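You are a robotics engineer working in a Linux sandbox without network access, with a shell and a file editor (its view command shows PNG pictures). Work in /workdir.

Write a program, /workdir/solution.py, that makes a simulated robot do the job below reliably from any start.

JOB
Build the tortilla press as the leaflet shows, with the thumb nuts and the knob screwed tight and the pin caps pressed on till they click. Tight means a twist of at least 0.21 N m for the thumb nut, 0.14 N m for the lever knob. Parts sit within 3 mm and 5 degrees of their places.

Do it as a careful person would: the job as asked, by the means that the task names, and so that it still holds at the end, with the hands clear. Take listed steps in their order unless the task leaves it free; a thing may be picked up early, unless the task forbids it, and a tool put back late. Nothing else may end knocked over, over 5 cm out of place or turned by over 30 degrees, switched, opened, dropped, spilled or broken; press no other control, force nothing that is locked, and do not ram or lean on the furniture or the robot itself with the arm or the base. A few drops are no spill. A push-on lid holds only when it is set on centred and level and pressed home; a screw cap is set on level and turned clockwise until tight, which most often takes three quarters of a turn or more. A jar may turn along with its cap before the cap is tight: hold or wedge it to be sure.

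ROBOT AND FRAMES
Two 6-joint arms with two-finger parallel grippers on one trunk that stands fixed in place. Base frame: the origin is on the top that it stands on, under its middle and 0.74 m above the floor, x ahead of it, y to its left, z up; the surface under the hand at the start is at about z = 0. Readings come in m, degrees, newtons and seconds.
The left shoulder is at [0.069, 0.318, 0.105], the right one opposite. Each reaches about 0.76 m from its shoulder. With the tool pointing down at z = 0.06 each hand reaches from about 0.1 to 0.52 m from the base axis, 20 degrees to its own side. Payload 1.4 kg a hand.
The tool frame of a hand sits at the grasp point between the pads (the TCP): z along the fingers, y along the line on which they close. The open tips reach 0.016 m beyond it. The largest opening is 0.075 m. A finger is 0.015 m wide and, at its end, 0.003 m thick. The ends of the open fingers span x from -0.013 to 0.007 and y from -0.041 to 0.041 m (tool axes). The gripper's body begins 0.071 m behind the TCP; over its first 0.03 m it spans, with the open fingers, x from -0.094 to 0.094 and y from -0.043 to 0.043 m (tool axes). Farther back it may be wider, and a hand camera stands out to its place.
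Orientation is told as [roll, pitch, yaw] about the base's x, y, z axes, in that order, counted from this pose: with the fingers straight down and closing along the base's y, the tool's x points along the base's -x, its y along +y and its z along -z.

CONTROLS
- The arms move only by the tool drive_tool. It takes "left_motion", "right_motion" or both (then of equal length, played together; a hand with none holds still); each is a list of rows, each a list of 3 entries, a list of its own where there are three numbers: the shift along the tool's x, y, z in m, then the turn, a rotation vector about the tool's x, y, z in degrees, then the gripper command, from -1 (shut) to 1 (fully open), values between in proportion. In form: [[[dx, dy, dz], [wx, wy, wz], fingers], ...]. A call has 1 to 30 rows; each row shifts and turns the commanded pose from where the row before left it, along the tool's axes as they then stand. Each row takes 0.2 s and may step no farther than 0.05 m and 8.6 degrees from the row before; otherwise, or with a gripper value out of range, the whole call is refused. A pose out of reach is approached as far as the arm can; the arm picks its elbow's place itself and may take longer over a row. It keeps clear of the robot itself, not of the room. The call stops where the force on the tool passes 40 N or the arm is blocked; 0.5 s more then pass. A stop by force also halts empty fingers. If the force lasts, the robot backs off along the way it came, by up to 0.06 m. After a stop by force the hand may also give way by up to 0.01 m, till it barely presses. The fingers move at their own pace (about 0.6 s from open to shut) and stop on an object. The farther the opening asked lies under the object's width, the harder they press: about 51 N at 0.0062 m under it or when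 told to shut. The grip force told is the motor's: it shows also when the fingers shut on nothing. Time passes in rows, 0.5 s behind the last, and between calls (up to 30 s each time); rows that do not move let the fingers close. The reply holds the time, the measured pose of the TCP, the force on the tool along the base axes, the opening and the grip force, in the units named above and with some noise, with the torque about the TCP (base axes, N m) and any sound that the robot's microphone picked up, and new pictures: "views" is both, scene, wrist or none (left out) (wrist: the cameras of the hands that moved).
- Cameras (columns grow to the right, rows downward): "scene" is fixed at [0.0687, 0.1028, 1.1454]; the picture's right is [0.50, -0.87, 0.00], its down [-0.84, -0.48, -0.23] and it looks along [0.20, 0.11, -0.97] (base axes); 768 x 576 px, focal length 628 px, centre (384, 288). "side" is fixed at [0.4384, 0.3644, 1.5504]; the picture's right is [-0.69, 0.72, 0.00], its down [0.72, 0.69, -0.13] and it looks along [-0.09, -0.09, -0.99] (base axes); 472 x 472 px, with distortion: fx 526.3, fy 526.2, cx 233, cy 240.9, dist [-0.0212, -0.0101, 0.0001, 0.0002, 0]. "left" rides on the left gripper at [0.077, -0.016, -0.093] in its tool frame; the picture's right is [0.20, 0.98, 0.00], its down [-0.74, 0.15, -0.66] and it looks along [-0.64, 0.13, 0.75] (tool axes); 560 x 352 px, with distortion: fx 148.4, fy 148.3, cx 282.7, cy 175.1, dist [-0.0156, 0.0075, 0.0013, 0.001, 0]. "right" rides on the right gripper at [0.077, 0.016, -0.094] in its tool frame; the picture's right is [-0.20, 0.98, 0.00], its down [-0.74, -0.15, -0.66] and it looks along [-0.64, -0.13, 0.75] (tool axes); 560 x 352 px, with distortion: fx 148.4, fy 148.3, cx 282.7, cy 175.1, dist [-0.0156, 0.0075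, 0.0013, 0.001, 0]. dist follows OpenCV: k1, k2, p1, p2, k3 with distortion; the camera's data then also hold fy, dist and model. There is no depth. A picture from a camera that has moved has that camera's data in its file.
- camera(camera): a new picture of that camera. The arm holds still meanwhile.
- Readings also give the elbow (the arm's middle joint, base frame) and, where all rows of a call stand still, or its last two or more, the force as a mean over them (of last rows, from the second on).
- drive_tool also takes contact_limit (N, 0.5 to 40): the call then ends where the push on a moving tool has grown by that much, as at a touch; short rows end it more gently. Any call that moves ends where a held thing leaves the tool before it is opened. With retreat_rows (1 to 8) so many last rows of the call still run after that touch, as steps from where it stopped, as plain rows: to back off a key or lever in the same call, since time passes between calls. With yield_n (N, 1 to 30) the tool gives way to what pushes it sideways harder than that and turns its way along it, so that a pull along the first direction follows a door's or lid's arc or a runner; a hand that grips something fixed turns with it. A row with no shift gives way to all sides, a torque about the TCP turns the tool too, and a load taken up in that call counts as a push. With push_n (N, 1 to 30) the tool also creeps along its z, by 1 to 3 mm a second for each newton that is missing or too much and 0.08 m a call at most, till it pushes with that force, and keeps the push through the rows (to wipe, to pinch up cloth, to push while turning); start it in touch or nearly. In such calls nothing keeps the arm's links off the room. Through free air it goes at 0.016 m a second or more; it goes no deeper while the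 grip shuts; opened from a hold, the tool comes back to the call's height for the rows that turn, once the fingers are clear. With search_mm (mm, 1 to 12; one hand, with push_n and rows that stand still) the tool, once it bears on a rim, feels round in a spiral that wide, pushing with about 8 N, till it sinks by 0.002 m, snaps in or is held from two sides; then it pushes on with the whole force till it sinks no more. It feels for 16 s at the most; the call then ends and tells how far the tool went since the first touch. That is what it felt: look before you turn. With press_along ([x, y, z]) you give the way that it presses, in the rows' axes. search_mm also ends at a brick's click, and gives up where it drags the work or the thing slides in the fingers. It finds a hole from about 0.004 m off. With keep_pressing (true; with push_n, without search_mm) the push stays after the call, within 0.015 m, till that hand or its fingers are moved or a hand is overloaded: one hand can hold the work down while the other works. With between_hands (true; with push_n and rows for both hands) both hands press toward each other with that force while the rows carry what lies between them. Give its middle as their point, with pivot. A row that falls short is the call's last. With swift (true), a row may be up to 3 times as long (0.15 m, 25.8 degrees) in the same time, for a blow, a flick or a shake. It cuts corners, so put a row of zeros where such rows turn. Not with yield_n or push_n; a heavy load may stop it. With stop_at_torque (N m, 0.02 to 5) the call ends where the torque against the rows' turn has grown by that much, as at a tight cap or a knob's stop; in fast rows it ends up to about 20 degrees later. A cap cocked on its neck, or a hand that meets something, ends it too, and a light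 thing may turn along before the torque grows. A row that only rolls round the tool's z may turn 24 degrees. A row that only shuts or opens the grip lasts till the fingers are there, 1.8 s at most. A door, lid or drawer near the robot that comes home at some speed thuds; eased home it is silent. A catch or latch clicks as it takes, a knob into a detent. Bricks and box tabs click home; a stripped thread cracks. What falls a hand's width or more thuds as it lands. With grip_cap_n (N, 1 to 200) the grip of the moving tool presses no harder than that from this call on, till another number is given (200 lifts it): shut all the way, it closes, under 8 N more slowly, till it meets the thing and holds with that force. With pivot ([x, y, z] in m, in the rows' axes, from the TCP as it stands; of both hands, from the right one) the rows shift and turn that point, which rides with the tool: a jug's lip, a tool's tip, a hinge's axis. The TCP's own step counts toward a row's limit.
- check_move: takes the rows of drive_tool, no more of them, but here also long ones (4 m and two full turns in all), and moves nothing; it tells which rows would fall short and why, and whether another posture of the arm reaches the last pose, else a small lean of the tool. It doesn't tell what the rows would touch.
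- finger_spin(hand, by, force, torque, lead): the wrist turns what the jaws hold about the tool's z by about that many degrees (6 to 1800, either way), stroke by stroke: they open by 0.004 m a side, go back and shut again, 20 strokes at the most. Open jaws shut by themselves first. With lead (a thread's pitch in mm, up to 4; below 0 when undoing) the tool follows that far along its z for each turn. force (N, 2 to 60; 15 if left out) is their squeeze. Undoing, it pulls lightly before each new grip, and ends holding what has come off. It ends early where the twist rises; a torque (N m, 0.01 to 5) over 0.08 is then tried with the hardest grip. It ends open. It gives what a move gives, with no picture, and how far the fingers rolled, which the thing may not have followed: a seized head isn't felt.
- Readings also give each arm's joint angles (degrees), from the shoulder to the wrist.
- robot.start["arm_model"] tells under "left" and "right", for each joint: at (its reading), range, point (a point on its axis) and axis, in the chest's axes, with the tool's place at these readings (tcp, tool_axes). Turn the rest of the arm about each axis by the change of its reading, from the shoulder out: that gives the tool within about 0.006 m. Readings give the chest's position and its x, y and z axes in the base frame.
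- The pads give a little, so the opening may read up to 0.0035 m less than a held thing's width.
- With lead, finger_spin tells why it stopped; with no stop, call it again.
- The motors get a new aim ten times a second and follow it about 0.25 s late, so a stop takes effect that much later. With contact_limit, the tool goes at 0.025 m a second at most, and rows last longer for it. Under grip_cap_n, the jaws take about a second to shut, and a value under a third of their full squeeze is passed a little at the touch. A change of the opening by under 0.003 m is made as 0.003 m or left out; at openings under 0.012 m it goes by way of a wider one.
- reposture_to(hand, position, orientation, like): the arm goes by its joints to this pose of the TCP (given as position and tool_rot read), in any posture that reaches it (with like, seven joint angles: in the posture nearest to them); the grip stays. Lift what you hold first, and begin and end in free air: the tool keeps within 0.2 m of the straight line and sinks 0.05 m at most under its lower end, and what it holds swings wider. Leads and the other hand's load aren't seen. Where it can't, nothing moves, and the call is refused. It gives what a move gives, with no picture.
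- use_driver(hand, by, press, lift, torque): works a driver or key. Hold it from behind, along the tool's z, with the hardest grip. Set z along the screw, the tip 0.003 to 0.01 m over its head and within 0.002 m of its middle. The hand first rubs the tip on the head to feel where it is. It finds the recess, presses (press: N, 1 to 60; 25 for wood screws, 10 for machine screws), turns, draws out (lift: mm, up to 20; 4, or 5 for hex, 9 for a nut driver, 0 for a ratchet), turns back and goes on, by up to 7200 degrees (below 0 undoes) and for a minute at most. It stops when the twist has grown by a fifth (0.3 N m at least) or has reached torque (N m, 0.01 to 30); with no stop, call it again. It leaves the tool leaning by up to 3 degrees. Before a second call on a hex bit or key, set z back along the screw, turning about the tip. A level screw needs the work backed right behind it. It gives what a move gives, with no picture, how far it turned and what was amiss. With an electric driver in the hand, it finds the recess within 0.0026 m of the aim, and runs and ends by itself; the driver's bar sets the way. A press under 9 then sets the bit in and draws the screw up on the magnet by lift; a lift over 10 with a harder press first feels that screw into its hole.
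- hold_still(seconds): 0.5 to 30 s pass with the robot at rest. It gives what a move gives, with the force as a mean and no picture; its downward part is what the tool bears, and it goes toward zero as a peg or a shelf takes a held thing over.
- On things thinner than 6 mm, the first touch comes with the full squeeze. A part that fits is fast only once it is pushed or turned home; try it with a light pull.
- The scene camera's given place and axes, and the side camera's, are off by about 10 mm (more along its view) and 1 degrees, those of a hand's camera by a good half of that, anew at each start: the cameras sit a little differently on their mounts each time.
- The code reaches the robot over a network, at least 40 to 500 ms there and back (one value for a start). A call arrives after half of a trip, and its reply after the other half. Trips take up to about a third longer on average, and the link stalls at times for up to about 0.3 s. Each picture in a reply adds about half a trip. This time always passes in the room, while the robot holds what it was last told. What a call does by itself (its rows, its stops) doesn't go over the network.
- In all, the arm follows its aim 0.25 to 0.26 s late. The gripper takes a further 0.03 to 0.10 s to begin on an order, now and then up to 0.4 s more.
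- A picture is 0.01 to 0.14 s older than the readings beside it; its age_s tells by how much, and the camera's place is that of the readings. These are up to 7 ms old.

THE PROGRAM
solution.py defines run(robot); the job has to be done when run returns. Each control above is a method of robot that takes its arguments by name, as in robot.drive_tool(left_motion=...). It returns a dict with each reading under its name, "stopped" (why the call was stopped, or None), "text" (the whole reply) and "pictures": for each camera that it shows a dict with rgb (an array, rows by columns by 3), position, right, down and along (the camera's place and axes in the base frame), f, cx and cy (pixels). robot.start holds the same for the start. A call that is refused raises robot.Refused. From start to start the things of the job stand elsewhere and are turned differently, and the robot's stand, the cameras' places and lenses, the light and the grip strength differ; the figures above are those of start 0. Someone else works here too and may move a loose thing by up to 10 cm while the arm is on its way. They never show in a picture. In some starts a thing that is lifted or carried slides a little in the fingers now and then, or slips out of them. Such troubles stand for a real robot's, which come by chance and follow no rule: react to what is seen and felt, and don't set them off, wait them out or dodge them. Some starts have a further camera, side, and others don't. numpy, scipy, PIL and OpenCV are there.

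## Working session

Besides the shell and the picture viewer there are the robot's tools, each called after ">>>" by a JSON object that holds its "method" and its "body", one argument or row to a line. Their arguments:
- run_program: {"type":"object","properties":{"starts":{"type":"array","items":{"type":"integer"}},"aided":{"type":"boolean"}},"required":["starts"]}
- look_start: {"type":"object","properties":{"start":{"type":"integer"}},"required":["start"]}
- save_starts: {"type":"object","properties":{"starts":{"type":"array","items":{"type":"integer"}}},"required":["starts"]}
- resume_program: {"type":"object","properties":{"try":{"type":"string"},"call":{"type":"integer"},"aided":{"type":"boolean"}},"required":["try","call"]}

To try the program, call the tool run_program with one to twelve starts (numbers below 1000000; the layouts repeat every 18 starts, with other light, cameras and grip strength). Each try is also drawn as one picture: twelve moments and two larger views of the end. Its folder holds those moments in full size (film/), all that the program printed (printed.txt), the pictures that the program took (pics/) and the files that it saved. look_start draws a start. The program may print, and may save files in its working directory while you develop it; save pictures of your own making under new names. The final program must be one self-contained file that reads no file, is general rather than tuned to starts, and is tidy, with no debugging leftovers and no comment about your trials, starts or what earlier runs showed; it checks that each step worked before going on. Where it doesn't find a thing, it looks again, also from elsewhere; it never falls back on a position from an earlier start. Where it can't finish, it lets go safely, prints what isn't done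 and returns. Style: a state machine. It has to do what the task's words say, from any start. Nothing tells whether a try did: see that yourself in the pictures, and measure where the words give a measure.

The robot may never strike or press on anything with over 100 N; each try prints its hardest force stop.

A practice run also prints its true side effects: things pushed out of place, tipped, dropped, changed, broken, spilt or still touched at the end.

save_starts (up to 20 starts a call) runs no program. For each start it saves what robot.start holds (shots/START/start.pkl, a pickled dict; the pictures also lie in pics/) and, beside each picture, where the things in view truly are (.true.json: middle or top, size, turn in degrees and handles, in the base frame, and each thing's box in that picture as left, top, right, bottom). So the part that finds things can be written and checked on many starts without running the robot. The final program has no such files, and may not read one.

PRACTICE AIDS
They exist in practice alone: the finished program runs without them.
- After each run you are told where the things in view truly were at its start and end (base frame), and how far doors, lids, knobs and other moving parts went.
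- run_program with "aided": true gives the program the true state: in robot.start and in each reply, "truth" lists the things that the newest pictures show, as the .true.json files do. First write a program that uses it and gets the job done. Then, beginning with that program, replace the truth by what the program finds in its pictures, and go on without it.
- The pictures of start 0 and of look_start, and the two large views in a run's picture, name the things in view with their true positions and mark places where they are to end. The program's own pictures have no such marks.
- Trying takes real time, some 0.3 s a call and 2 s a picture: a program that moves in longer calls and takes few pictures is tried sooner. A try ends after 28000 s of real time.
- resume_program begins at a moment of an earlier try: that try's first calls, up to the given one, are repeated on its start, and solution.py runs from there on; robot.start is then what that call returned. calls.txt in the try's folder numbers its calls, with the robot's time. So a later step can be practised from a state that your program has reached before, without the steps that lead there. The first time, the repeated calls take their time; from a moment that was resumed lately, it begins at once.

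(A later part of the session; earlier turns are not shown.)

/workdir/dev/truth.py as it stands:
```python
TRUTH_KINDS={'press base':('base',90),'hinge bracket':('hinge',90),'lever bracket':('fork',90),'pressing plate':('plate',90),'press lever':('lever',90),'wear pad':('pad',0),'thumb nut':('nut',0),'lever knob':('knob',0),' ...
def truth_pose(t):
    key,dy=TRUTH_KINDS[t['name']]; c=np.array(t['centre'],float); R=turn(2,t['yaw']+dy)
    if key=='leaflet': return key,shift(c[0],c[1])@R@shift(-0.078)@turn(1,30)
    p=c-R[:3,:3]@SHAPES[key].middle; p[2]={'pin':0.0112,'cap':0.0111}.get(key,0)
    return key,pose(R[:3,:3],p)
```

```bash
cd /workdir; wc -l src/*; cat dev/last.py; cat dev/build.sh; grep -n "lie_unsure" src/*
```

```text
   137 src/s01_math.py
   303 src/s02_shapes.py
   231 src/s03_vision.py
   147 src/s04_belief.py
   214 src/s05_arm.py
   177 src/s06_space.py
   151 src/s07_grips.py
   260 src/s08_rig.py
   482 src/s09_search.py
   248 src/s10_plan.py
   187 src/s11_skills.py
   460 src/s12_job.py
  2997 total
LAST=6; TROUBLES=3; CALLS=680; FORGET='nut'
#!/bin/bash
# usage: build.sh [dev files...]  -> solution.py = src + hook + dev files ; no args = final
cd /workdir
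cat src/s*.py > solution.py
if [ $# -gt 0 ]; then cat dev/truth.py dev/hook.py >> solution.py; for f in "$@"; do cat dev/$f >> solution.py; done; fi
python -m py_compile solution.py && wc -l solution.py
src/s04_belief.py:127:    def lie_unsure(self):
src/s09_search.py:326:            if thing.parent is None and not (thing.lie_unsure and self.tell_lie(picture, viewer, thing)):
src/s09_search.py:386:        leans, steepness = ((45, 32, 20, 0, -65), 0.5) if thing.lie_unsure else ((20, 0, -20, -40), 0.8)
src/s09_search.py:392:        costs = norm(qs - arm.q) / 150 + back / 0.05 + np.abs(aside) / 0.06 + (3 + 5 * thing.lie_unsure) * np.abs(sights[:, 2] - steepness)
src/s09_search.py:471:            told = not thing.lie_unsure and (thing.kind not in TWO_ENDED or thing.proof > PROVEN)
```

```bash
cd /workdir; cat src/s09*
```

```text
# ---------------------------------------------------------------------------------------------
# Finding the parts
# ---------------------------------------------------------------------------------------------

RING, MATCH = 32, 0.5


@dataclass(eq=False)
class Guise:
    """A way in which a kind of part lies on the table, and the yaws that tell its turns apart.

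    A sighting counts when its likeness in colour plus twice its edge score reaches the bar.
    """

    kind: str
    paint: str
    bar: float
    yaws: range
    lying: np.ndarray
    wobble: float = 0.05

    @property
    def upright(self):
        return self.lying[2, 2] > 0.8

    def tipped(self, axis, degrees, yaws):
        """The same part after it has tumbled about one of its axes."""
        turned = turn(axis, degrees)
        lowest = apply(turned, SHAPES[self.kind].points)[:, 2].min()
        return replace(self, yaws=yaws, lying=raised(turned, 0.3 * MM - lowest), bar=self.bar - 0.1, wobble=2.0)

    @cached_property
    def probes(self):
        """Two rings round the part, on the table and at its top, and then points inside it."""
        shape = SHAPES[self.kind]
        points = np.random.default_rng(0).uniform(shape.low, shape.high, (4000, 3))
        inner = np.any([(points @ normals.T < offsets - 1 * MM).all(1) for normals, offsets, *_ in shape.solids], 0)
        body = apply(self.lying, shape.points)
        hull = cv2.convexHull(body[:, :2].astype(np.float32), clockwise=False)[:, 0]
        sides = np.roll(hull, -1, 0) - hull
        ends = np.cumsum(norm(sides))
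        stations = np.linspace(0, ends[-1], RING, endpoint=False)
        i = np.searchsorted(ends, stations)
        along = unit(sides[i])
        rim = hull[i] + sides[i] - along * (ends[i] - stations)[:, None]
        rim += along[:, ::-1] * (1, -1) * (0.005 + 0.04 * shape.radius)
        return np.vstack([ring(rim, 0), ring(rim, body[:, 2].max()), apply(self.lying, points[inner][:48])])

    def probes_at(self, T):
        return apply(T @ inv(self.lying), self.probes)


def guises(kind, paint, bar, yaws, *tumbles, lying=shift()):
    first = Guise(kind, paint, bar, yaws, lying)
    return kind, [first] + [first.tipped(*tumble) for tumble in tumbles]


ROUND, HALF_TURN, FULL_TURN = range(0, 360, 360), range(0, 180, 15), range(0, 360, 12)
GUISES = dict([
    guises("base", "wood", 2.0, range(-90, 90, 10)),
    guises("plate", "wood", 1.85, range(0, 360, 10)),
    guises("leaflet", "print", 1.9, range(-42, 43, 7), lying=turn(1, 30)),
    guises("lever", "wood", 1.85, range(0, 180, 5), *[(0, side, range(0, 180, 5)) for side in (90, -90)]),
    guises("hinge", "light", 1.85, range(0, 180, 9), (1, 96, FULL_TURN)),
    guises("fork", "dark", 1.7, range(0, 180, 9), (1, 93, FULL_TURN)),
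    guises("rest", "wood", 1.6, range(0, 180, 10)),
    guises("pad", "light", 2.0, HALF_TURN, (0, 90, HALF_TURN)),
    guises("knob", "red", 1.9, ROUND, (0, 180, ROUND), (0, 90, FULL_TURN), (0, 67, FULL_TURN)),
    guises("nut", "brass", 1.8, ROUND, (0, 180, ROUND), (0, 90, HALF_TURN), (0, -90, HALF_TURN)),
    guises("pin", "dark", 1.35, FULL_TURN, (0, 9, FULL_TURN), (0, -90, range(0, 45, 15)), lying=at(z=11.2)),
    guises("cap", "red", 1.4, range(-60, 90, 60), (0, 90, range(0, 45, 15)), lying=at(z=11.1)),
])
COUNTS = {"nut": 4, "pin": 2, "cap": 2}
RIVALS = (("base", "plate"), ("leaflet",), ("lever", "hinge", "fork", "rest", "pad"), ("knob", "nut", "pin", "cap"))
GROOVES = [end @ at(x, 29) for end in TWICE for x in (-30, 30)]
TWO_ENDED, PROVEN = ("base", "plate", "lever", "cap"), 4.0
SWIVEL = np.eye(6)[0]
OVERLOOK, DRAWN_UP, LEANING_OUT = np.array([(0, 0, -5, 85, 0, 0), (0, -22, -8, 78, 0, 0), (0, 10, -20, 80, 0, 0)])
TOUR = ((0, 90), (45, -100), (-40, 0), (15, 0), (-55, 100), (0, -100), (60, 90), (-55, -100))


@cache
def marks(kind):
    """The edges of a part that would lie elsewhere if it were turned end for end."""
    shape = copy.copy(SHAPES[kind])
    odd = cKDTree(apply(TWICE[1], shape.points)).query(shape.points)[0] > 2 * MM
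    shape.samples = [np.vstack(shape.samples)[odd]]
    return shape.done()


def edge_proof(fit):
    """How many more edges a fit meets than it would by chance."""
    return (fit.score - 0.22) * fit.size if fit else 0.0


def marks_proof(picture, kind, T, hidden):
    """How much better a part's marks meet the picture's edges at T than turned end for end."""
    as_is, turned = (refine(picture, marks(kind), U, spread(0.3, 0.1), hidden, np.zeros(6)) for U in T @ TWICE)
    return edge_proof(as_is) - edge_proof(turned)


def mouth_proof(picture, kind, T, hidden):
    """Whether a cap's end that faces the camera has a hole in it, or none, as it should at T."""
    facing = unit(inv(T)[:3, 3])[1]
    face = np.vstack([disc(radius, corners=16) for radius in (6.8, 8, 1.2, 2.5, 3.8)])
    points = apply(T, ring(face, np.sign(facing) * CAP_HALF, "y") * MM)
    if abs(facing) < 0.5 or norm(T[:3, 3]) > 0.3 or hidden(points).any() or not picture.cells(points)[0].all():
        return 0.0
    values, plane = picture.rgb[picture.cells(points)][:, 0], np.c_[face, np.ones(len(face))]
    misses = values - plane @ np.linalg.lstsq(plane[:32], values[:32], rcond=None)[0]
    rim, middle = (np.sqrt(np.mean(some ** 2)) for some in (misses[:32], misses[32:]))
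    return np.sign(facing) * np.clip(6 * (middle / (rim + 0.5) - 1.9), -5, 5) * (rim < 5)


def painted_share(picture, guise, T, hidden):
    """How much of what can be seen of a part at T has the part's colour."""
    points = guise.probes_at(T)[2 * RING:]
    cells = picture.cells(points)
    shown = (cells[0] > 0) & ~hidden(points)
    return picture.paints[guise.paint][cells][shown].sum() / (shown.sum() + 1)


def largest_first(thing):
    return thing.kind == "leaflet", -thing.shape.radius


def stands(spots):
    """Poses on the table from rows of x, y and yaw."""
    poses = turn(2, spots[:, 2])
    poses[:, :2, 3] = spots[:, :2]
    return poses


def onto_table(camera, points):
    """Where the lines of sight through points meet the table, all in the camera's frame."""
    fall = np.maximum(-points @ camera[2, :3], 0.1 * norm(points))
    return points * (camera[2, 3] / fall)[..., None]


def resemblance(picture, guise, cells, free):
    """From a part's probes: the share of it in free view, and how much that looks like the part."""
    free = free * (cells[0] > 0)
    paint, table = (picture.paints[name][cells] * free for name in (guise.paint, "table"))
    shown = free[..., 2 * RING:].mean(-1)
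    painted = (paint + free - table)[..., 2 * RING:].mean(-1) / np.maximum(shown, 0.01) - 1
    other = free - paint if guise.kind == "leaflet" else np.maximum(table, 0.4 * (free - paint))
    clear = np.maximum(other[..., :RING], other[..., RING:2 * RING])
    known = np.maximum(np.minimum(free[..., :RING], free[..., RING:2 * RING]), clear)
    return shown, np.maximum(painted, 0) * (clear + 0.5 * (1 - known)).mean(-1)


class Search:
    """Looks through one picture for parts of the right colour and outline with table round them."""

    def __init__(self, picture, camera, hidden):
        self.picture, self.into, self.eye = picture, inv(camera), camera[:3, 3]
        columns, rows = (np.arange(2, size, 4) for size in picture.size)
        self.rays = picture.rays(grid(rows, columns)[:, ::-1])
        covered = hidden(onto_table(camera, self.rays)).reshape(len(rows), -1).astype(np.uint8)
        self.free = 1 - cv2.resize(cv2.dilate(covered, np.ones((2, 2))), tuple(picture.size))

    def match(self, guise, poses, in_view):
        """Scores for poses on the table; they fade where less than the share in_view is shown."""
        scores = []
        for some in np.array_split(poses, 1 + len(poses) // 1000):
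            cells = self.picture.cells(apply(self.into @ some, guise.probes))
            shown, likeness = resemblance(self.picture, guise, cells, self.free[cells])
            scores.append(likeness * ramp(shown, in_view - 0.3, in_view))
        return np.concatenate(scores)

    def candidates(self, guise, count, low, high, in_view, slant=0.4):
        """The likeliest poses for a part on the table between two corners."""
        shape = SHAPES[guise.kind]
        breadth = np.median(shape.high - shape.low)
        step, centre = np.clip(breadth / 5, 0.004, 0.02), guise.probes[2 * RING:].mean(0)
        places = grid(np.arange(low[0], high[0], step), np.arange(low[1], high[1], step), centre[2:])
        far, cells = norm(places - self.eye), self.picture.cells(apply(self.into, places))
        painted = cv2.dilate(self.picture.paints[guise.paint], np.ones((5, 5)))[cells] > 0.5
        places = places[painted & (self.picture.paints["table"][cells] < 0.6) & (self.free[cells] > 0) & (cells[0] > 0)
                        & (self.eye[2] > slant * far) & (self.picture.focal[0] * breadth > 8 * far)]
        spots = np.c_[np.repeat(places[:, :2], len(guise.yaws), 0), np.tile(guise.yaws, len(places))]
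        spots[:, :2] -= apply(turn(2, spots[:, 2]), centre)[:, :2]
        scores = self.match(guise, stands(spots), in_view)
        found = []
        while len(found) < count and len(spots) and scores.max() > 0.6 * MATCH:
            spot = spots[scores.argmax()]
            scores[norm(spots[:, :2] - spot[:2]) < max(0.6 * shape.radius, 0.016)] = 0
            for share in (0.5, 0.25):
                near = spot + grid(*[range(-2, 3)] * 3) * share * (step, step, guise.yaws.step % 360)
                values = self.match(guise, stands(near), in_view)
                spot = near[values > values.max() - 0.01].mean(0)
            found.append(stands(spot[None])[0])
        return found


class Finder(Rig):
    """Keeps track of which things are found and which are missing; the kinds in upset may have tumbled."""

    def __init__(self, robot):
        super().__init__(robot)
        self.missing = [Thing(self.belief, kind) for kind in GUISES for _ in range(COUNTS.get(kind, 1))]
        self.upset = set()
        self.fixed_cameras = {name: Frame(self.belief, None, Picture(data).stated_pose, spread((10, 10, 15), 1))
                              for name, data in robot.start["pictures"].items() if name not in SIDES}

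    def forget(self, thing):
        thing.hand_to(None)
        self.things.remove(thing)
        self.missing.append(thing)

    def doubt(self, viewer, thing):
        """How far, across the line of sight, a thing may lie from where a camera expects it."""
        T, _, covariance = self.belief.relation(viewer, thing)
        sight = unit(inv(T)[:3, 3] - thing.shape.middle)
        A = (np.eye(3) - np.outer(sight, sight)) @ adjoint(pose(None, -thing.shape.middle))[:3]
        return np.sqrt(np.trace(A @ covariance @ A.T))

    def recheck(self, picture, viewer, thing, leeway=None):
        """Measures a thing that lies on the table; forgets it if it plainly is not there."""
        hidden, guise = self.screen(viewer, [thing]), thing.guise

        def probe(T):
            points = guise.probes_at(T)
            return picture.cells(points), ~hidden(onto_table(viewer.pose, points))

        T = inv(viewer.pose) @ thing.pose
        doubt = self.doubt(viewer, thing) / thing.shape.radius
        (rows, columns), free = probe(T)
        shown = (free & (rows > 0))[2 * RING:]
        if doubt > 0.6 + 0.006 / thing.shape.radius or (shown.mean() < 0.15 and thing.kind != "base"):
            return None
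        fit = self.observe(picture, viewer, thing, leeway,
                           lambda U: doubt < 0.2 or resemblance(picture, guise, *probe(U))[1] > 0.3)
        sight = viewer.pose[:3, 3] - thing.centre
        pixels = picture.focal[0] * np.median(thing.shape.high - thing.shape.low) / norm(sight)
        if doubt < 0.3 and pixels > (16 if fit else 8) and not (fit and 1.3 + 2 * fit.score > guise.bar):
            bare = (picture.paints["table"][rows, columns][2 * RING:] * shown).mean()
            plain = shown.mean() > 0.85 and norm(sight) < 0.25 and unit(sight)[2] > 0.7
            if bare > (0.55 if fit or thing.kind != "base" else 0.12) or plain and not (fit and thing.kind == "base"):
                self.forget(thing)
                return None
        if fit:
            thing.seen_close |= norm(sight) < 0.3 and shown.mean() > 0.6
            self.tell_ends(picture, viewer, thing)
        return fit

    def tell_ends(self, picture, viewer, thing):
        """Weighs the marks that tell one end of a thing from the other; turns it round if they say so."""
        if thing.kind in TWO_ENDED and thing.proof < 5 * PROVEN:
            T, hidden = inv(viewer.pose) @ thing.pose, self.screen(viewer, [thing])
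            thing.proof += (mouth_proof if thing.kind == "cap" else marks_proof)(picture, thing.kind, T, hidden)
            if thing.proof < -1:
                thing.rebase(TWICE[1])
                thing.proof = -thing.proof

    def tell_lie(self, picture, viewer, thing):
        """In a close and slanting view, weighs the ways in which a thing could lie; tells whether it did."""
        hidden, centre, found = self.screen(viewer, [thing]), thing.centre, {}
        sight = viewer.pose[:3, 3] - centre
        if norm(sight) > 0.26 + thing.shape.radius or unit(sight)[2] > 0.79:
            return False
        search, proofs = Search(picture, viewer.pose, hidden), thing.lie_proofs.copy()
        for lie, guise in enumerate(GUISES[thing.kind]):
            for stand in search.candidates(guise, 1, centre - 0.02, centre + 0.02, 0.9, slant=0.2):
                fit = fit_shape(picture, thing.shape, search.into @ stand @ guise.lying, spread(2, 2), hidden)
                proofs[lie], found[lie] = proofs[lie] + edge_proof(fit), stand
        lie = proofs.argmax()
        if lie in found:
            self.forget(thing)
            self.adopt(picture, viewer, thing, lie, found[lie])
            thing.lie_proofs = proofs
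        return lie in found

    def crowded(self, thing, viewer):
        """Whether a thing would lie in another, or could be one of its kind that is known already."""
        points = thing.guise.probes_at(thing.pose)[2 * RING:]
        for other in self.things:
            if (shape_distance(other.shape, apply(inv(other.pose), points)) < 0).mean() > 0.2:
                return True
            if other.kind == thing.kind and norm(other.centre - thing.centre) < 0.015 + 2.5 * self.doubt(viewer, other):
                return True
        return False

    def try_place(self, picture, viewer, thing, lie, stand):
        """Sets a missing thing where the search puts it, and gives its fit there."""
        thing.lie = lie
        guise, wobble = thing.guise, thing.guise.wobble
        thing.put(None, stand @ guise.lying, spread(0.01, 0.01))
        thing.blur(thing.looseness((60, 60, 0.14 + wobble / 5), (wobble, wobble, 0.45 * guise.yaws.step)))
        if self.crowded(thing, viewer):
            return None
        T, _, prior = self.belief.relation(viewer, thing)
        sight = unit(inv(T)[:3, 3] - thing.shape.middle)
        located = np.pad(np.eye(3) - np.outer(sight, sight), (0, 3)) / (0.002 + 0.045 * thing.shape.radius) ** 2
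        fit = fit_shape(picture, thing.shape, T, np.linalg.inv(np.linalg.inv(prior) + located), self.screen(viewer))
        return fit if fit and fit.score > GOOD_FIT and fit.size > 15 else None

    def adopt(self, picture, viewer, thing, lie, stand):
        """Counts a missing thing as found where the search puts it, if it fits there."""
        fit = self.try_place(picture, viewer, thing, lie, stand)
        if fit:
            self.belief.absorb(viewer, thing, fit)
            self.missing.remove(thing)
            self.things.append(thing)
            thing.proof, thing.seen_close = 0.0, False
            thing.doubt_lie(thing.kind in self.upset)
            self.tell_ends(picture, viewer, thing)

    def offers(self, picture, viewer, search, kind, leniency):
        """Places where a missing kind of part seems to lie, as (merit, kind, lie, stand)."""
        wanted, in_view = [thing for thing in self.missing if thing.kind == kind], 0.9 - leniency
        corners = (-0.02, -self.walls[2]), (self.walls[0] + 0.02, self.walls[1])
        for lie, guise in enumerate(GUISES[kind][:None if kind in self.upset else 1] if wanted else []):
            places = search.candidates(guise, len(wanted) + 2, *corners, in_view)
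            if kind == "pin" and lie == 0:
                places += [t.pose @ groove for t in self.things if t.kind == "rest" for groove in GROOVES]
            for stand in places:
                score = search.match(guise, stand[None], in_view)[0]
                fit = score > MATCH and self.try_place(picture, viewer, wanted[0], lie, stand)
                if fit and score + 2 * fit.score > guise.bar - leniency:
                    yield score + 2 * fit.score - guise.bar, kind, lie, stand

    def scan(self, picture, viewer, leniency=0.0):
        """Checks the known things in a picture, and looks through it for the missing ones."""
        for thing in sorted(self.things, key=largest_first):
            if thing.parent is None and not (thing.lie_unsure and self.tell_lie(picture, viewer, thing)):
                self.recheck(picture, viewer, thing, self.leeway(thing) if thing.kind == "cap" else None)
        search = Search(picture, viewer.pose, self.screen(viewer))
        self.note_table(picture, viewer, search)
        for kinds in RIVALS:
            offers = [offer for kind in kinds for offer in self.offers(picture, viewer, search, kind, leniency)]
            for _, kind, lie, stand in sorted(offers, key=lambda offer: -offer[0]):
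                thing = next((thing for thing in self.missing if thing.kind == kind), None)
                if thing:
                    self.adopt(picture, viewer, thing, lie, stand)
            if offers:
                search = Search(picture, viewer.pose, self.screen(viewer))

    def note_table(self, picture, viewer, search):
        """Walls may stand at the table's edges: widens the free room to the table that is surely there."""
        table = cv2.erode(((picture.paints["table"] > 0.7) & (search.free > 0)).astype(np.uint8), np.ones((5, 5)))
        rays = search.rays[table[2::4, 2::4].ravel() > 0]
        rays = rays[-rays @ viewer.pose[2, :3] > 0.35 * norm(rays)]
        if len(rays) > 50:
            J = viewer.jacobian()
            errors = 2 * np.linalg.cholesky(J @ self.belief.covariance @ J.T).T
            reaches = [np.sort(apply(camera, onto_table(camera, rays)) @ WALL_WAYS.T, 0)[-8]
                       for camera in viewer.pose @ twist(np.vstack([errors, -errors]))]
            self.walls = np.maximum(self.walls, np.min(reaches, 0))

    def look(self, arm, *wanted, others=0):
        """Measures the wanted things, and some others in view; tells whether it saw the first."""
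        picture = self.wrist_picture(arm)
        into = inv(arm.camera.pose)
        points = {t: apply(into, t.centre) for t in self.things if t not in wanted and t.parent is None}
        shown = [t for t, point in points.items() if picture.shows(point, picture.project(point))]
        shown.sort(key=lambda t: norm(points[t]) - 1.5 * t.shape.radius)
        fits = {}
        for thing in sorted({*wanted, *shown[:others]}, key=largest_first):
            if thing is arm.held and thing.kind == "pin":
                continue  # It swings in the fingers along this camera's line of sight.
            measure = self.recheck if thing.parent is None else self.observe
            fits[thing] = measure(picture, arm.camera, thing, self.leeway(thing) if thing in wanted else None)
        return fits.get(wanted[0]) is not None

    def scan_with(self, camera, leniency=0.0):
        """Scans a new picture from a hand, or from a fixed camera given by name."""
        if camera in self.arms:
            self.scan(self.wrist_picture(camera), camera.camera, leniency)
        else:
            self.scan(self.picture(camera), self.fixed_cameras[camera], leniency)

    def parking(self, arm):
        """A posture drawn up and swung as far out of the way as the walls allow."""
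        qs = np.vstack([LEANING_OUT, *[DRAWN_UP] * 7]) + np.outer((80, 80, 60, 40, 20, 10, 0, -15), SWIVEL) * arm.side
        gaps = Space(arm, FULL_OPENING, [], self.walls).clearance(qs)
        return qs[np.minimum(gaps, 0.02).argmax()]

    def park(self, arm):
        q = self.parking(arm)
        if np.abs(arm.q - q).max() > 8:
            self.travel(arm, q)

    def view(self, arm, thing, avoid=()):
        """Brings a hand's camera near a thing, away from the places to avoid; tells whether it could."""
        leans, steepness = ((45, 32, 20, 0, -65), 0.5) if thing.lie_unsure else ((20, 0, -20, -40), 0.8)
        yaw, lean, back, aside = grid(np.arange(0, 360, 20), leans, (0, 0.03, 0.07), (0.03, 0, -0.04)).T
        poses = shift(*thing.centre) @ turn(2, yaw) @ turn(1, lean) @ DOWN
        poses = poses @ twist(np.outer(aside, np.r_[X, 0, 0, 0]) - np.outer(back + 0.07 + thing.shape.radius / 2, np.r_[Z, 0, 0, 0]))
        qs, eyes = arm.solve(poses), (poses @ arm.camera.local)[:, :3, 3]
        sights = unit(eyes - thing.centre)
        costs = norm(qs - arm.q) / 150 + back / 0.05 + np.abs(aside) / 0.06 + (3 + 5 * thing.lie_unsure) * np.abs(sights[:, 2] - steepness)
        if thing.kind == "cap":
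            costs -= 5 * np.abs(sights @ thing.pose[:3, 1])
        for eye in avoid:
            costs += 3 * ramp(norm(eyes - eye), 0.15, 0)
        good, space = np.flatnonzero(arm.slack(qs) > 4), self.space(arm, FULL_OPENING)
        good = good[np.minimum(space.clearance(qs[good]), space.zone_gap(qs[good])) > 0.025]
        if len(good):
            self.travel(arm, qs[good[costs[good].argmin()]], FULL_OPENING)
        return len(good) > 0

    def watch(self, arm, thing, base, key=0, postures=()):
        """Brings a hand's camera to where it best tells how a part, near one of its keys, stands to the base.

        It keeps clear of the other arm, also in further postures. Tells whether it found a place.
        """
        how, other, count = HANDLING[thing.kind], self.other(arm), 8000
        point, random = apply(thing.pose, how.keys[key]), np.random.default_rng(int(self.reply["t"]))
        yaw, lean, tilt, far = random.uniform((0, -70, -30, 0.07), (360, 30, 30, 0.24), (count, 4)).T
        poses = turn(2, yaw) @ turn(1, lean) @ turn(0, tilt) @ DOWN
        sights = unit(np.c_[random.uniform((-0.9, -0.7), (0.9, 0.1), (count, 2)), np.ones(count)]) * far[:, None]
        poses[:, :3, 3] = point - (poses[:, :3, :3] @ apply(arm.camera.local, sights)[..., None])[..., 0]
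        qs = arm.solve(poses)
        qs = qs[arm.slack(qs) > 4][:400]
        space, balls = self.space(arm, FULL_OPENING), [other.balls(q, FULL_OPENING / 2) for q in (other.q, *postures)]
        space.other = tuple(map(np.concatenate, zip(*balls)))
        qs = qs[np.minimum(space.clearance(qs), space.zone_gap(qs)) > 0.025][:60]
        priors = {thing: spread(3, 3), base: spread(3, 1)}
        assemblies = {each: self.assembly(each) for each in priors}

        def vagueness(q):
            total = 0.0
            with arm.supposing(q):
                for each, (members, shape) in assemblies.items():
                    T = inv(arm.camera.pose) @ each.pose
                    chosen = arm.lens.outline(shape, T, self.screen(arm.camera, members), gap=4)[0]
                    motion = arm.lens.sensitivity(shape, T, chosen)
                    after = np.linalg.inv(np.linalg.inv(priors[each]) + motion.T @ motion / (1 + len(chosen) / 100))
                    for mark in how.keys:
                        A = adjoint(inv(thing.pose @ shift(*mark)) @ each.pose)[:3] * how.weights[:, None]
                        total += np.trace(A @ after @ A.T)
            return total

        for q in sorted(qs, key=vagueness)[:3]:
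            with suppress(Trouble):
                self.travel(arm, q, FULL_OPENING)
                return True
        return False

    def tour(self, wanted):
        """Looks over the table from ever more places, and ever less strictly, while wanted() holds."""
        for leniency in (0.0, 0.15, 0.3):
            for swivel, roll in TOUR:
                for name in self.fixed_cameras:
                    if wanted():
                        self.scan_with(name, leniency)
                for arm in self.arms:
                    q = OVERLOOK + arm.side * np.array([swivel, 0, 0, 0, 0, roll])
                    if wanted() and self.space(arm, FULL_OPENING).clearance(q[None])[0] > ROOMY:
                        self.travel(arm, q, FULL_OPENING)
                        self.scan_with(arm, leniency)

    def seek(self, kind, wanted):
        """Looks for the missing things of a kind where they were last, then all over the table."""
        for thing in [thing for thing in self.missing if thing.kind == kind and thing.seen_close]:
            for arm in self.nearest_arms(thing):
                if wanted():
                    self.park(self.other(arm))
                    if self.view(arm, thing):
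                        self.scan_with(arm)
        if wanted():
            for arm in self.arms:
                self.park(arm)
        self.tour(wanted)

    def inspect(self, thing, arms):
        """Looks at a thing from close by until it is measured and its lie and its ends are told."""
        eyes = []
        for arm in [arm for arm in arms for _ in range(2)]:
            told = not thing.lie_unsure and (thing.kind not in TWO_ENDED or thing.proof > PROVEN)
            if thing not in self.things or thing.seen_close and told:
                return
            self.park(self.other(arm))
            if self.view(arm, thing, eyes):
                eyes.append(arm.camera.pose[:3, 3])
                self.scan_with(arm)

    def nearest_arms(self, thing):
        return sorted(self.arms, key=lambda arm: norm(arm.mount[:3, 3] - thing.centre))
```

```bash
cd /workdir; cat src/s12*
```

```text
# ---------------------------------------------------------------------------------------------
# Fitting the parts to the press
# ---------------------------------------------------------------------------------------------

THREAD_RUN, THREAD_PITCH = 0.006, 0.001
SNAP_RUN, PIN_PLAY = 0.0036, 0.0026


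def thread_of(kind):
    """How far over its seat a part comes to rest before it is screwed down."""
    return THREAD_RUN if kind in SCREWED else 0.0


def sits(thing, T, above=0.0):
    """Whether a part is believed to be at T, or up to that far before it."""
    how = HANDLING[thing.kind]
    keys = how.keys[:1] if thing.kind in SWIVELLING else how.keys
    misses = apply(inv(T) @ thing.pose, keys) - keys
    along = misses @ how.way
    return along.max() < above + 0.0035 and norm(misses - np.outer(along, how.way)).max() < 0.006


class Fitter(Hands):
    """fitted holds the parts on the press by their step's name, and done counts the finished steps."""

    def __init__(self, robot):
        super().__init__(robot)
        self.base = next(thing for thing in self.missing if thing.kind == "base")
        self.fitted, self.done = {"base": self.base}, 0

    @property
    def step(self):
        return LEAFLET[min(self.done, len(LEAFLET) - 1)]

    @property
    def anchor(self):
        return self.fitted[self.step.anchor]

    @property
    def pin(self):
        """The pin that this step's cap goes on."""
        return self.fitted[self.step.name.replace("cap", "pin")] if self.step.kind == "cap" else None

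    def loose(self, kind):
        return [thing for thing in self.things if thing.kind == kind and thing.parent is None]

    def forget(self, thing):
        """A part that has gone from the press has to be fitted anew; the plate and the lever cannot go."""
        if thing.kind in SWIVELLING and thing in self.fitted.values():
            return thing.hand_to(self.base)
        super().forget(thing)
        for number, step in enumerate(LEAFLET):
            if self.fitted.get(step.name) is thing:
                del self.fitted[step.name]
                self.done = min(self.done, number)
        if thing is self.base:
            raise Trouble("the base is not where it was")

    def nudge(self, mm, *parts):
        """Allows that the base has been pushed, and those of parts that can swing swung, by about that much."""
        self.base.blur(self.base.looseness((mm, mm, 0.01), (0.01, 0.01, mm / 3)))
        for part in parts:
            if part.kind in SWIVELLING:
                pivot = part.pose @ shift(*HANDLING[part.kind].keys[0])
                part.blur(part.looseness((mm / 3, mm / 3, 0.01), (0.01, 0.01, 0.6 * mm), pivot))

    def seat_near(self, T):
        """Of the like seats of this step's part on its anchor, the one that is turned most as T."""
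        seats = self.step.seat @ HANDLING[self.step.kind].seat_turns
        return min(seats, key=lambda seat: apart(self.anchor.pose @ seat, T)[1])

    def square_up(self, thing):
        """Of a thing's like turns, counts from the one that stands upright and faces like the base."""
        turns = HANDLING[thing.kind].turns
        poses = inv(self.base.pose) @ thing.pose @ turns
        thing.rebase(turns[(2 * poses[:, 2, 2] + poses[:, 0, 0]).argmax()])

    def insert(self, arm, anchor, seat, travel):
        """Moves the held part from that far off to its seat on anchor; tells which hands looked on."""
        thing, how, other = arm.held, HANDLING[arm.held.kind], self.other(arm)
        run, guides, viewers = thread_of(thing.kind), [self.base], [arm]
        if thing.kind == "cap":
            run, guides, viewers = SNAP_RUN, [self.base, self.pin], [other, arm]
        hover, rest = raised(seat, travel, how.way), raised(seat, run, how.way)
        for attempt in range(3):
            if thing.kind in WATCHED or (attempt and thing.kind != "cap"):
                postures = self.line(arm, self.holding_at(arm, anchor.pose @ rest))
                if self.watch(other, thing, self.base, postures=postures):
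                    viewers = [other, arm]
            self.nudge(1, anchor)
            self.align(arm, viewers, anchor, hover, *guides)
            short = self.work_in(arm, self.holding_at(arm, anchor.pose @ rest), -anchor.pose[:3, :3] @ how.way,
                                 travel - CLEARANCE - run)
            if short < 0.0035 and how.way is not Z:
                return viewers
            for viewer in viewers:
                self.look(viewer, thing, self.base)
            droop = 0.0035 * (thing.kind in SWIVELLING)
            if short < 0.0035 + droop and sits(thing, anchor.pose @ rest, droop):
                return viewers
            self.slide(arm, self.holding_at(arm, anchor.pose @ hover), 0.005)
        raise Trouble(f"the {thing.kind} does not go into its place")

    def leave(self, arm, anchor):
        """Lets go of a part that is now on the press."""
        thing = arm.held
        self.let_go(arm, anchor if anchor.kind in SWIVELLING else self.base)
        self.square_up(thing)
        self.nudge(0.3)
        thing.blur(thing.looseness(0.7, 0.5))
        self.draw_off(arm, Z if HANDLING[thing.kind].way is Z else -arm.hand.pose[:3, 2])

    def take_again(self, thing, anchor, seat, travel):
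        """Grips a part that is on the press and moves it to seat; tells which hands looked on."""
        _, arm, _, grip, way, *_ = self.plan_regrip(thing)
        self.park(self.other(arm))
        self.travel(arm, self.reach(arm, raised(thing.pose @ grip, HOVER, way)), HANDLING[thing.kind].width + WIDE)
        self.look(arm, thing, self.base)
        self.grasp(arm, thing, grip, way)
        viewers = self.insert(arm, anchor, seat, travel)
        self.leave(arm, anchor)
        return viewers

    def check_seat(self, viewers, height):
        """Looks whether this step's part sits that high over its seat; if so, believes its fit."""
        thing, anchor = self.fitted[self.step.name], self.anchor
        for viewer in viewers:
            self.look(viewer, thing, thing.parent, self.base)
        place = anchor.pose @ raised(self.seat_near(thing.pose), height)
        if sits(thing, place):
            offset, information = untwist(inv(thing.pose) @ place), np.linalg.inv(spread(*PLAY[thing.kind]))
            self.belief.absorb(anchor, thing, Fit(offset, information, information @ offset, 1, 1))

    def thread_left(self, thing):
        return np.clip((inv(self.anchor.pose @ self.step.seat) @ thing.pose)[2, 3], 0, THREAD_RUN)

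    def screw(self, thing, arm, axis, grip, sweep):
        """Screws a part down about axis, given on the anchor, till slow strokes cannot turn it."""
        slowly, stuck, lead = False, 0, np.zeros(6)
        for _ in range(int(3000 / sweep) + 12):
            T = raised(self.anchor.pose @ axis, self.thread_left(thing) - 0.5 * MM)
            self.settle(arm, T @ grip, 1.5 * MM, tries=2)
            resisted, turned = self.stroke(arm, thing, T, grip, sweep, slowly)
            angle = (30 - heading(turned)) % 360 - 30
            thing.local = thing.local @ shift(z=-min(angle / 360 * THREAD_PITCH, self.thread_left(thing)))
            stuck = stuck + 1 if slowly and resisted and angle < 12 else 0
            if stuck >= (1 if self.thread_left(thing) < THREAD_PITCH else 3):
                return
            slowly, lead = resisted, self.swing_back(arm, thing, T, grip, angle, lead)
            if norm(turned[:2, 3]) > 0.0025:
                self.nudge(1.5, self.anchor)
                self.look(arm, thing, self.anchor, self.base)
        raise Trouble(f"the {thing.kind} does not get tight")

    def steady_pin(self, arm, T):
        """Has the other hand hold the pin's head against the bracket, clear of this hand at T."""
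        holds, costs = self.rate_pairs(arm, T[None], self.pin)
        if not np.isfinite(costs).any():
            raise Trouble("the other hand cannot hold the pin")
        other, hold = self.other(arm), holds[costs.argmin()]
        if not np.isfinite(self.space(other, without=[self.pin]).rate(hold, -hold[:3, 2], HOVER)):
            self.park(arm)
        self.take_hold(other, self.pin, inv(self.pin.pose) @ hold)
        way = -self.anchor.pose[:3, 1]
        self.wiggle_to(other, raised(other.hand.pose, 0.002, way), 3.5 * way)

    def press_cap(self, arm):
        """Presses the cap and its pin together, lets go of the pin and sets the cap against the bracket."""
        other, way = self.other(arm), self.anchor.pose[:3, 1]
        self.press_together({arm: way, other: -way})
        self.nudge(2)
        self.let_go(other)
        self.draw_off(other, -other.hand.pose[:3, 2])
        if self.snaps:
            self.wiggle_to(arm, raised(arm.hand.pose, PIN_PLAY, way), 2 * way)
            self.pin.local = self.pin.local @ shift(y=PIN_PLAY)


# ---------------------------------------------------------------------------------------------
# The job as a state machine: each state returns the next one
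# ---------------------------------------------------------------------------------------------

ATTEMPTS_A_STEP = 20
STRAIGHT, STRAIGHT_ENOUGH = 0.0012, 0.0025


class Job(Fitter):
    def __init__(self, robot):
        super().__init__(robot)
        self.attempts, self.tight, self.move = 0, False, None

    def run(self, state):
        while state:
            try:
                state = state()
            except (Trouble, np.linalg.LinAlgError) as trouble:
                print(f"{self.step.name}: {trouble}")
                for arm in self.arms:
                    arm.mishaps.append(arm.hand.pose)
                self.attempts += 1
                state = self.recover
            if self.attempts > ATTEMPTS_A_STEP:
                state = self.give_up()

    def survey(self):
        """Finds the parts and measures them from close by."""
        for arm in self.arms:
            self.wrist_picture(arm)
        self.tour(lambda: self.missing)
        for arm in self.arms:
            self.base.seen_close = False
            self.inspect(self.base, [arm])
        if self.base in self.missing:
            raise Trouble("the base is not to be found")
        for thing in sorted(self.things, key=lambda thing: -thing.centre[1]):
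            if thing.kind != "leaflet" and thing.parent is None:
                self.inspect(thing, self.nearest_arms(thing))
        return self.next_step

    def next_step(self):
        """Picks the state that takes the present step further."""
        if self.done == len(LEAFLET):
            return self.finish
        if self.base in self.missing:
            return self.survey
        thing = self.fitted.get(self.step.name)
        if thing is None:
            return self.review if self.step.kind == "pin" else self.choose
        if thing.kind == "cap":
            return self.review if self.snaps else self.press
        if self.tight:
            return self.review if thing.kind == "knob" else self.tick_off
        if not sits(thing, self.anchor.pose @ self.seat_near(thing.pose), thread_of(thing.kind)):
            return self.refit
        return self.tighten if thing.kind in SCREWED else self.tick_off

    def tick_off(self):
        print(f"{self.step.name}: done")
        self.done += 1
        self.attempts, self.snaps, self.tight = 0, 0, False
        for arm in self.arms:
            arm.mishaps.clear()
        return self.next_step

    def choose(self):
        """Looks for this step's part and plans its move."""
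        kind = self.step.kind
        self.attempts += 1
        self.scan_with("scene")
        self.seek(kind, lambda: not self.loose(kind))
        for thing in self.loose(kind):
            self.inspect(thing, self.nearest_arms(thing))
        if not self.loose(kind):
            self.attempts += 6
            raise Trouble(f"no {kind} is to be found")
        upright = [thing for thing in self.loose(kind) if thing.guise.upright]
        if upright:
            self.move = self.plan_move(upright, self.anchor.pose @ self.step.seat, self.pin)
        else:
            self.move = self.plan_righting(self.loose(kind)[0])
        return self.fetch

    def fetch(self):
        """Picks the part up, unless it or its neighbours turn out to lie elsewhere."""
        _, arm, thing, grip, way, *_ = self.move
        opening, expected, missing = HANDLING[thing.kind].width + WIDE, thing.pose, len(self.missing)
        self.park(self.other(arm))
        self.travel(arm, self.reach(arm, raised(thing.pose @ grip, HOVER, way)), opening)
        if not self.look(arm, thing, others=5):
            arm.mishaps.append(thing.pose @ grip)
            if thing in self.things:
                self.forget(thing)
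        if len(self.missing) > missing:
            self.scan_with(arm)
            return self.choose
        distance, angle = apart(expected, thing.pose)
        room = self.space(arm, opening, [thing]).rate(thing.pose @ grip, way, HOVER)
        if distance > 0.008 or angle > 6 or not np.isfinite(room):
            return self.choose
        upright = thing.guise.upright
        self.grasp(arm, thing, grip, way)
        self.draw_off(arm, way)
        self.look(arm, thing)
        if not upright:
            return self.put_away
        return self.set_down if self.move.is_relay else self.fit

    def put_away(self):
        """Finds a place on the table for the held part, unless its grip cannot set it upright."""
        move = self.plan_set_down(self.move.arm)
        self.move = move or self.move
        return self.set_down if move else self.hand_over

    def hand_over(self):
        """Has the other hand take the held part by a proper grip."""
        giver, taker, thing = self.move.arm, self.other(self.move.arm), self.move.thing
        self.attempts += 1
        q, grip = self.plan_hand_over(giver)
        self.travel(giver, q)
        self.look(giver, thing)
        way = -(thing.pose @ grip)[:3, 2]
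        self.travel(taker, self.reach(taker, raised(thing.pose @ grip, HOVER, way)), HANDLING[thing.kind].width + WIDE)
        if not self.look(taker, thing):
            raise Trouble(f"the {taker.name} hand does not see the {thing.kind}")
        self.grasp(taker, thing, grip, way)
        giver.held, giver.joints.load, self.move = None, [], self.move._replace(arm=taker)
        self.let_go(giver)
        self.draw_off(giver, -giver.hand.pose[:3, 2])
        self.park(giver)
        self.look(taker, thing)
        return self.put_away

    def set_down(self):
        """Puts the held part on the table."""
        _, arm, thing, _, _, place, _ = self.move
        self.travel(arm, self.reach(arm, self.holding_at(arm, raised(place, 0.02))))
        self.look(arm, thing, others=4)
        self.settle(arm, self.holding_at(arm, raised(place, 0.012)), 2 * MM, tries=2)
        self.wiggle_to(arm, self.holding_at(arm, raised(place, -0.002)))
        if self.short_of(arm, self.holding_at(arm, place), -Z) > 0.005:
            raise Trouble(f"something is in the way under the {thing.kind}")
        self.let_go(arm)
        self.square_up(thing)
        stand = shift(*thing.pose[:2, 3]) @ turn(2, heading(thing.pose))
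        thing.put(None, stand @ thing.guise.lying, spread(0.01, 0.01))
        thing.blur(thing.looseness((3, 3, 0.15), (0.05, 0.05, 2)))
        thing.doubt_lie(thing.kind in self.upset)
        self.draw_off(arm, Z)
        self.look(arm, thing)
        return self.next_step

    def fit(self):
        """Brings the held part to its seat; a cap is pressed on at once."""
        _, arm, thing, _, _, place, _ = self.move
        how, anchor, seat = HANDLING[thing.kind], self.anchor, self.seat_near(place)
        if self.pin:
            self.steady_pin(arm, self.holding_at(arm, anchor.pose @ seat))
        self.travel(arm, self.reach(arm, self.holding_at(arm, anchor.pose @ raised(seat, how.travel, how.way))))
        viewers = self.insert(arm, anchor, seat, how.travel)
        self.fitted[self.step.name] = thing
        if self.pin:
            self.press_cap(arm)
        self.leave(arm, anchor)
        self.check_seat(viewers, thread_of(thing.kind))
        return self.next_step

    def refit(self):
        """Takes a part again that has not stayed in its place."""
        thing = self.fitted[self.step.name]
        self.attempts += 1
        viewers = self.take_again(thing, self.anchor, self.seat_near(thing.pose), HANDLING[thing.kind].travel)
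        self.check_seat(viewers, thread_of(thing.kind))
        return self.next_step

    def tighten(self):
        """Screws down a nut or the knob that stands on its thread."""
        thing, anchor = self.fitted[self.step.name], self.anchor
        _, arm, axis, grip, sweep = self.plan_strokes(thing, anchor.pose @ self.step.seat)
        start = raised(axis, self.thread_left(thing)) @ grip
        axis, first_grip = inv(anchor.pose) @ axis, inv(thing.pose) @ start
        self.park(self.other(arm))
        self.travel(arm, self.reach(arm, raised(start, 0.02)), HANDLING[thing.kind].width + WIDE)
        seen = self.look(arm, thing, anchor, self.base)
        self.close_in(arm, thing, first_grip, Z, 0.02)
        if not seen:
            self.squeeze(arm, thing)
        self.screw(thing, arm, axis, grip, sweep)
        self.tight = True
        self.let_go(arm)
        thing.blur(thing.looseness((0.3, 0.3, 3), 0.3))
        self.nudge(2, anchor)
        self.draw_off(arm, Z)
        self.check_seat([arm], 0)
        if not sits(thing, anchor.pose @ self.seat_near(thing.pose)):
            self.tight = False
            raise Trouble(f"the {thing.kind} has jammed over its seat")
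        return self.next_step

    def press(self):
        """Takes a loose cap and its pin anew, with the stiffest holds, and presses them together."""
        cap = self.fitted[self.step.name]
        arm = min(self.arms, key=lambda arm: arm.side * self.anchor.pose[1, 1])
        poses, costs = self.rate_holds(arm, cap)
        costs = costs + self.rate_pairs(arm, poses, self.pin)[1].min(0, initial=np.inf)
        if not np.isfinite(costs).any():
            raise Trouble("the hands cannot hold the cap and its pin")
        self.park(arm)
        self.steady_pin(arm, poses[costs.argmin()])
        self.take_hold(arm, cap, inv(cap.pose) @ poses[costs.argmin()])
        self.press_cap(arm)
        self.let_go(arm)
        self.draw_off(arm, -arm.hand.pose[:3, 2])
        if not self.snaps:
            raise Trouble("the cap does not click")
        return self.next_step

    def review(self):
        """Sets the plate or the lever right: its hole before the pin goes in, and its free end afterwards."""
        step = [step for step in LEAFLET[:self.done] if step.kind in SWIVELLING][-1]
        thing, (pivot, end), pinned = self.fitted[step.name], HANDLING[step.kind].keys, self.step.kind != "pin"
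        self.nudge(2.5, thing)
        thing.blur(thing.looseness((0.01 if pinned else 2, 0.01, 0.01), 0.01))
        seen = False
        for arm in self.arms:
            self.watch(arm, thing, self.base, key=int(pinned))
            seen |= self.look(arm, thing, self.base)
        if not seen:
            raise Trouble(f"the {thing.kind} is not to be seen")
        seat = inv(self.base.pose) @ thing.pose
        (along, _, _), (_, aside, _) = apply(inv(step.seat) @ seat, (pivot, end)) - (pivot, end)
        if abs(aside if pinned else along) < min(STRAIGHT * (1 + self.attempts / 8), STRAIGHT_ENOUGH):
            return self.tick_off if pinned else self.choose
        self.attempts += 2
        swing = shift(*pivot) @ turn(2, aside / (pivot - end)[0] / DEG) @ shift(*-pivot)
        self.take_again(thing, self.base, seat @ swing if pinned else step.seat, 0.002)
        return self.review

    def recover(self):
        """Frees both hands, putting down what they carry."""
        self.nudge(2)
        self.upset.add(self.step.kind)
        for arm in self.arms:
            if arm.opening == SHUT and arm.held in (None, *self.fitted.values()):
                self.let_go(arm, self.anchor if arm.held and arm.held.kind in ("pad", "knob") else self.base)
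                self.draw_off(arm, -arm.hand.pose[:3, 2])
        for arm in self.arms + self.arms[:1]:
            with suppress(Trouble):
                if not arm.held:
                    self.park(arm)
        for arm in self.arms:
            if arm.held:
                self.set_fingers(arm, SHUT)
                self.look(arm, arm.held)
                self.scan_with("scene")
                return self.put_away
        return self.next_step

    def finish(self):
        for arm in self.arms:
            self.park(arm)
        print("The tortilla press is built.")

    def give_up(self):
        """Puts down what the hands hold and draws them back."""
        for arm in self.arms:
            with suppress(Trouble):
                if arm.held not in (None, *self.fitted.values()):
                    self.move = self.plan_set_down(arm) or self.move
                    self.set_down()
            with suppress(Trouble):
                if arm.opening == SHUT:
                    self.let_go(arm)
                    self.draw_off(arm, Z)
                self.park(arm)
        print("Not done:", ", ".join(step.name for step in LEAFLET[self.done:]) or "drawing the hands back")


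def run(robot):
    job = Job(robot)
    job.run(job.survey)
```

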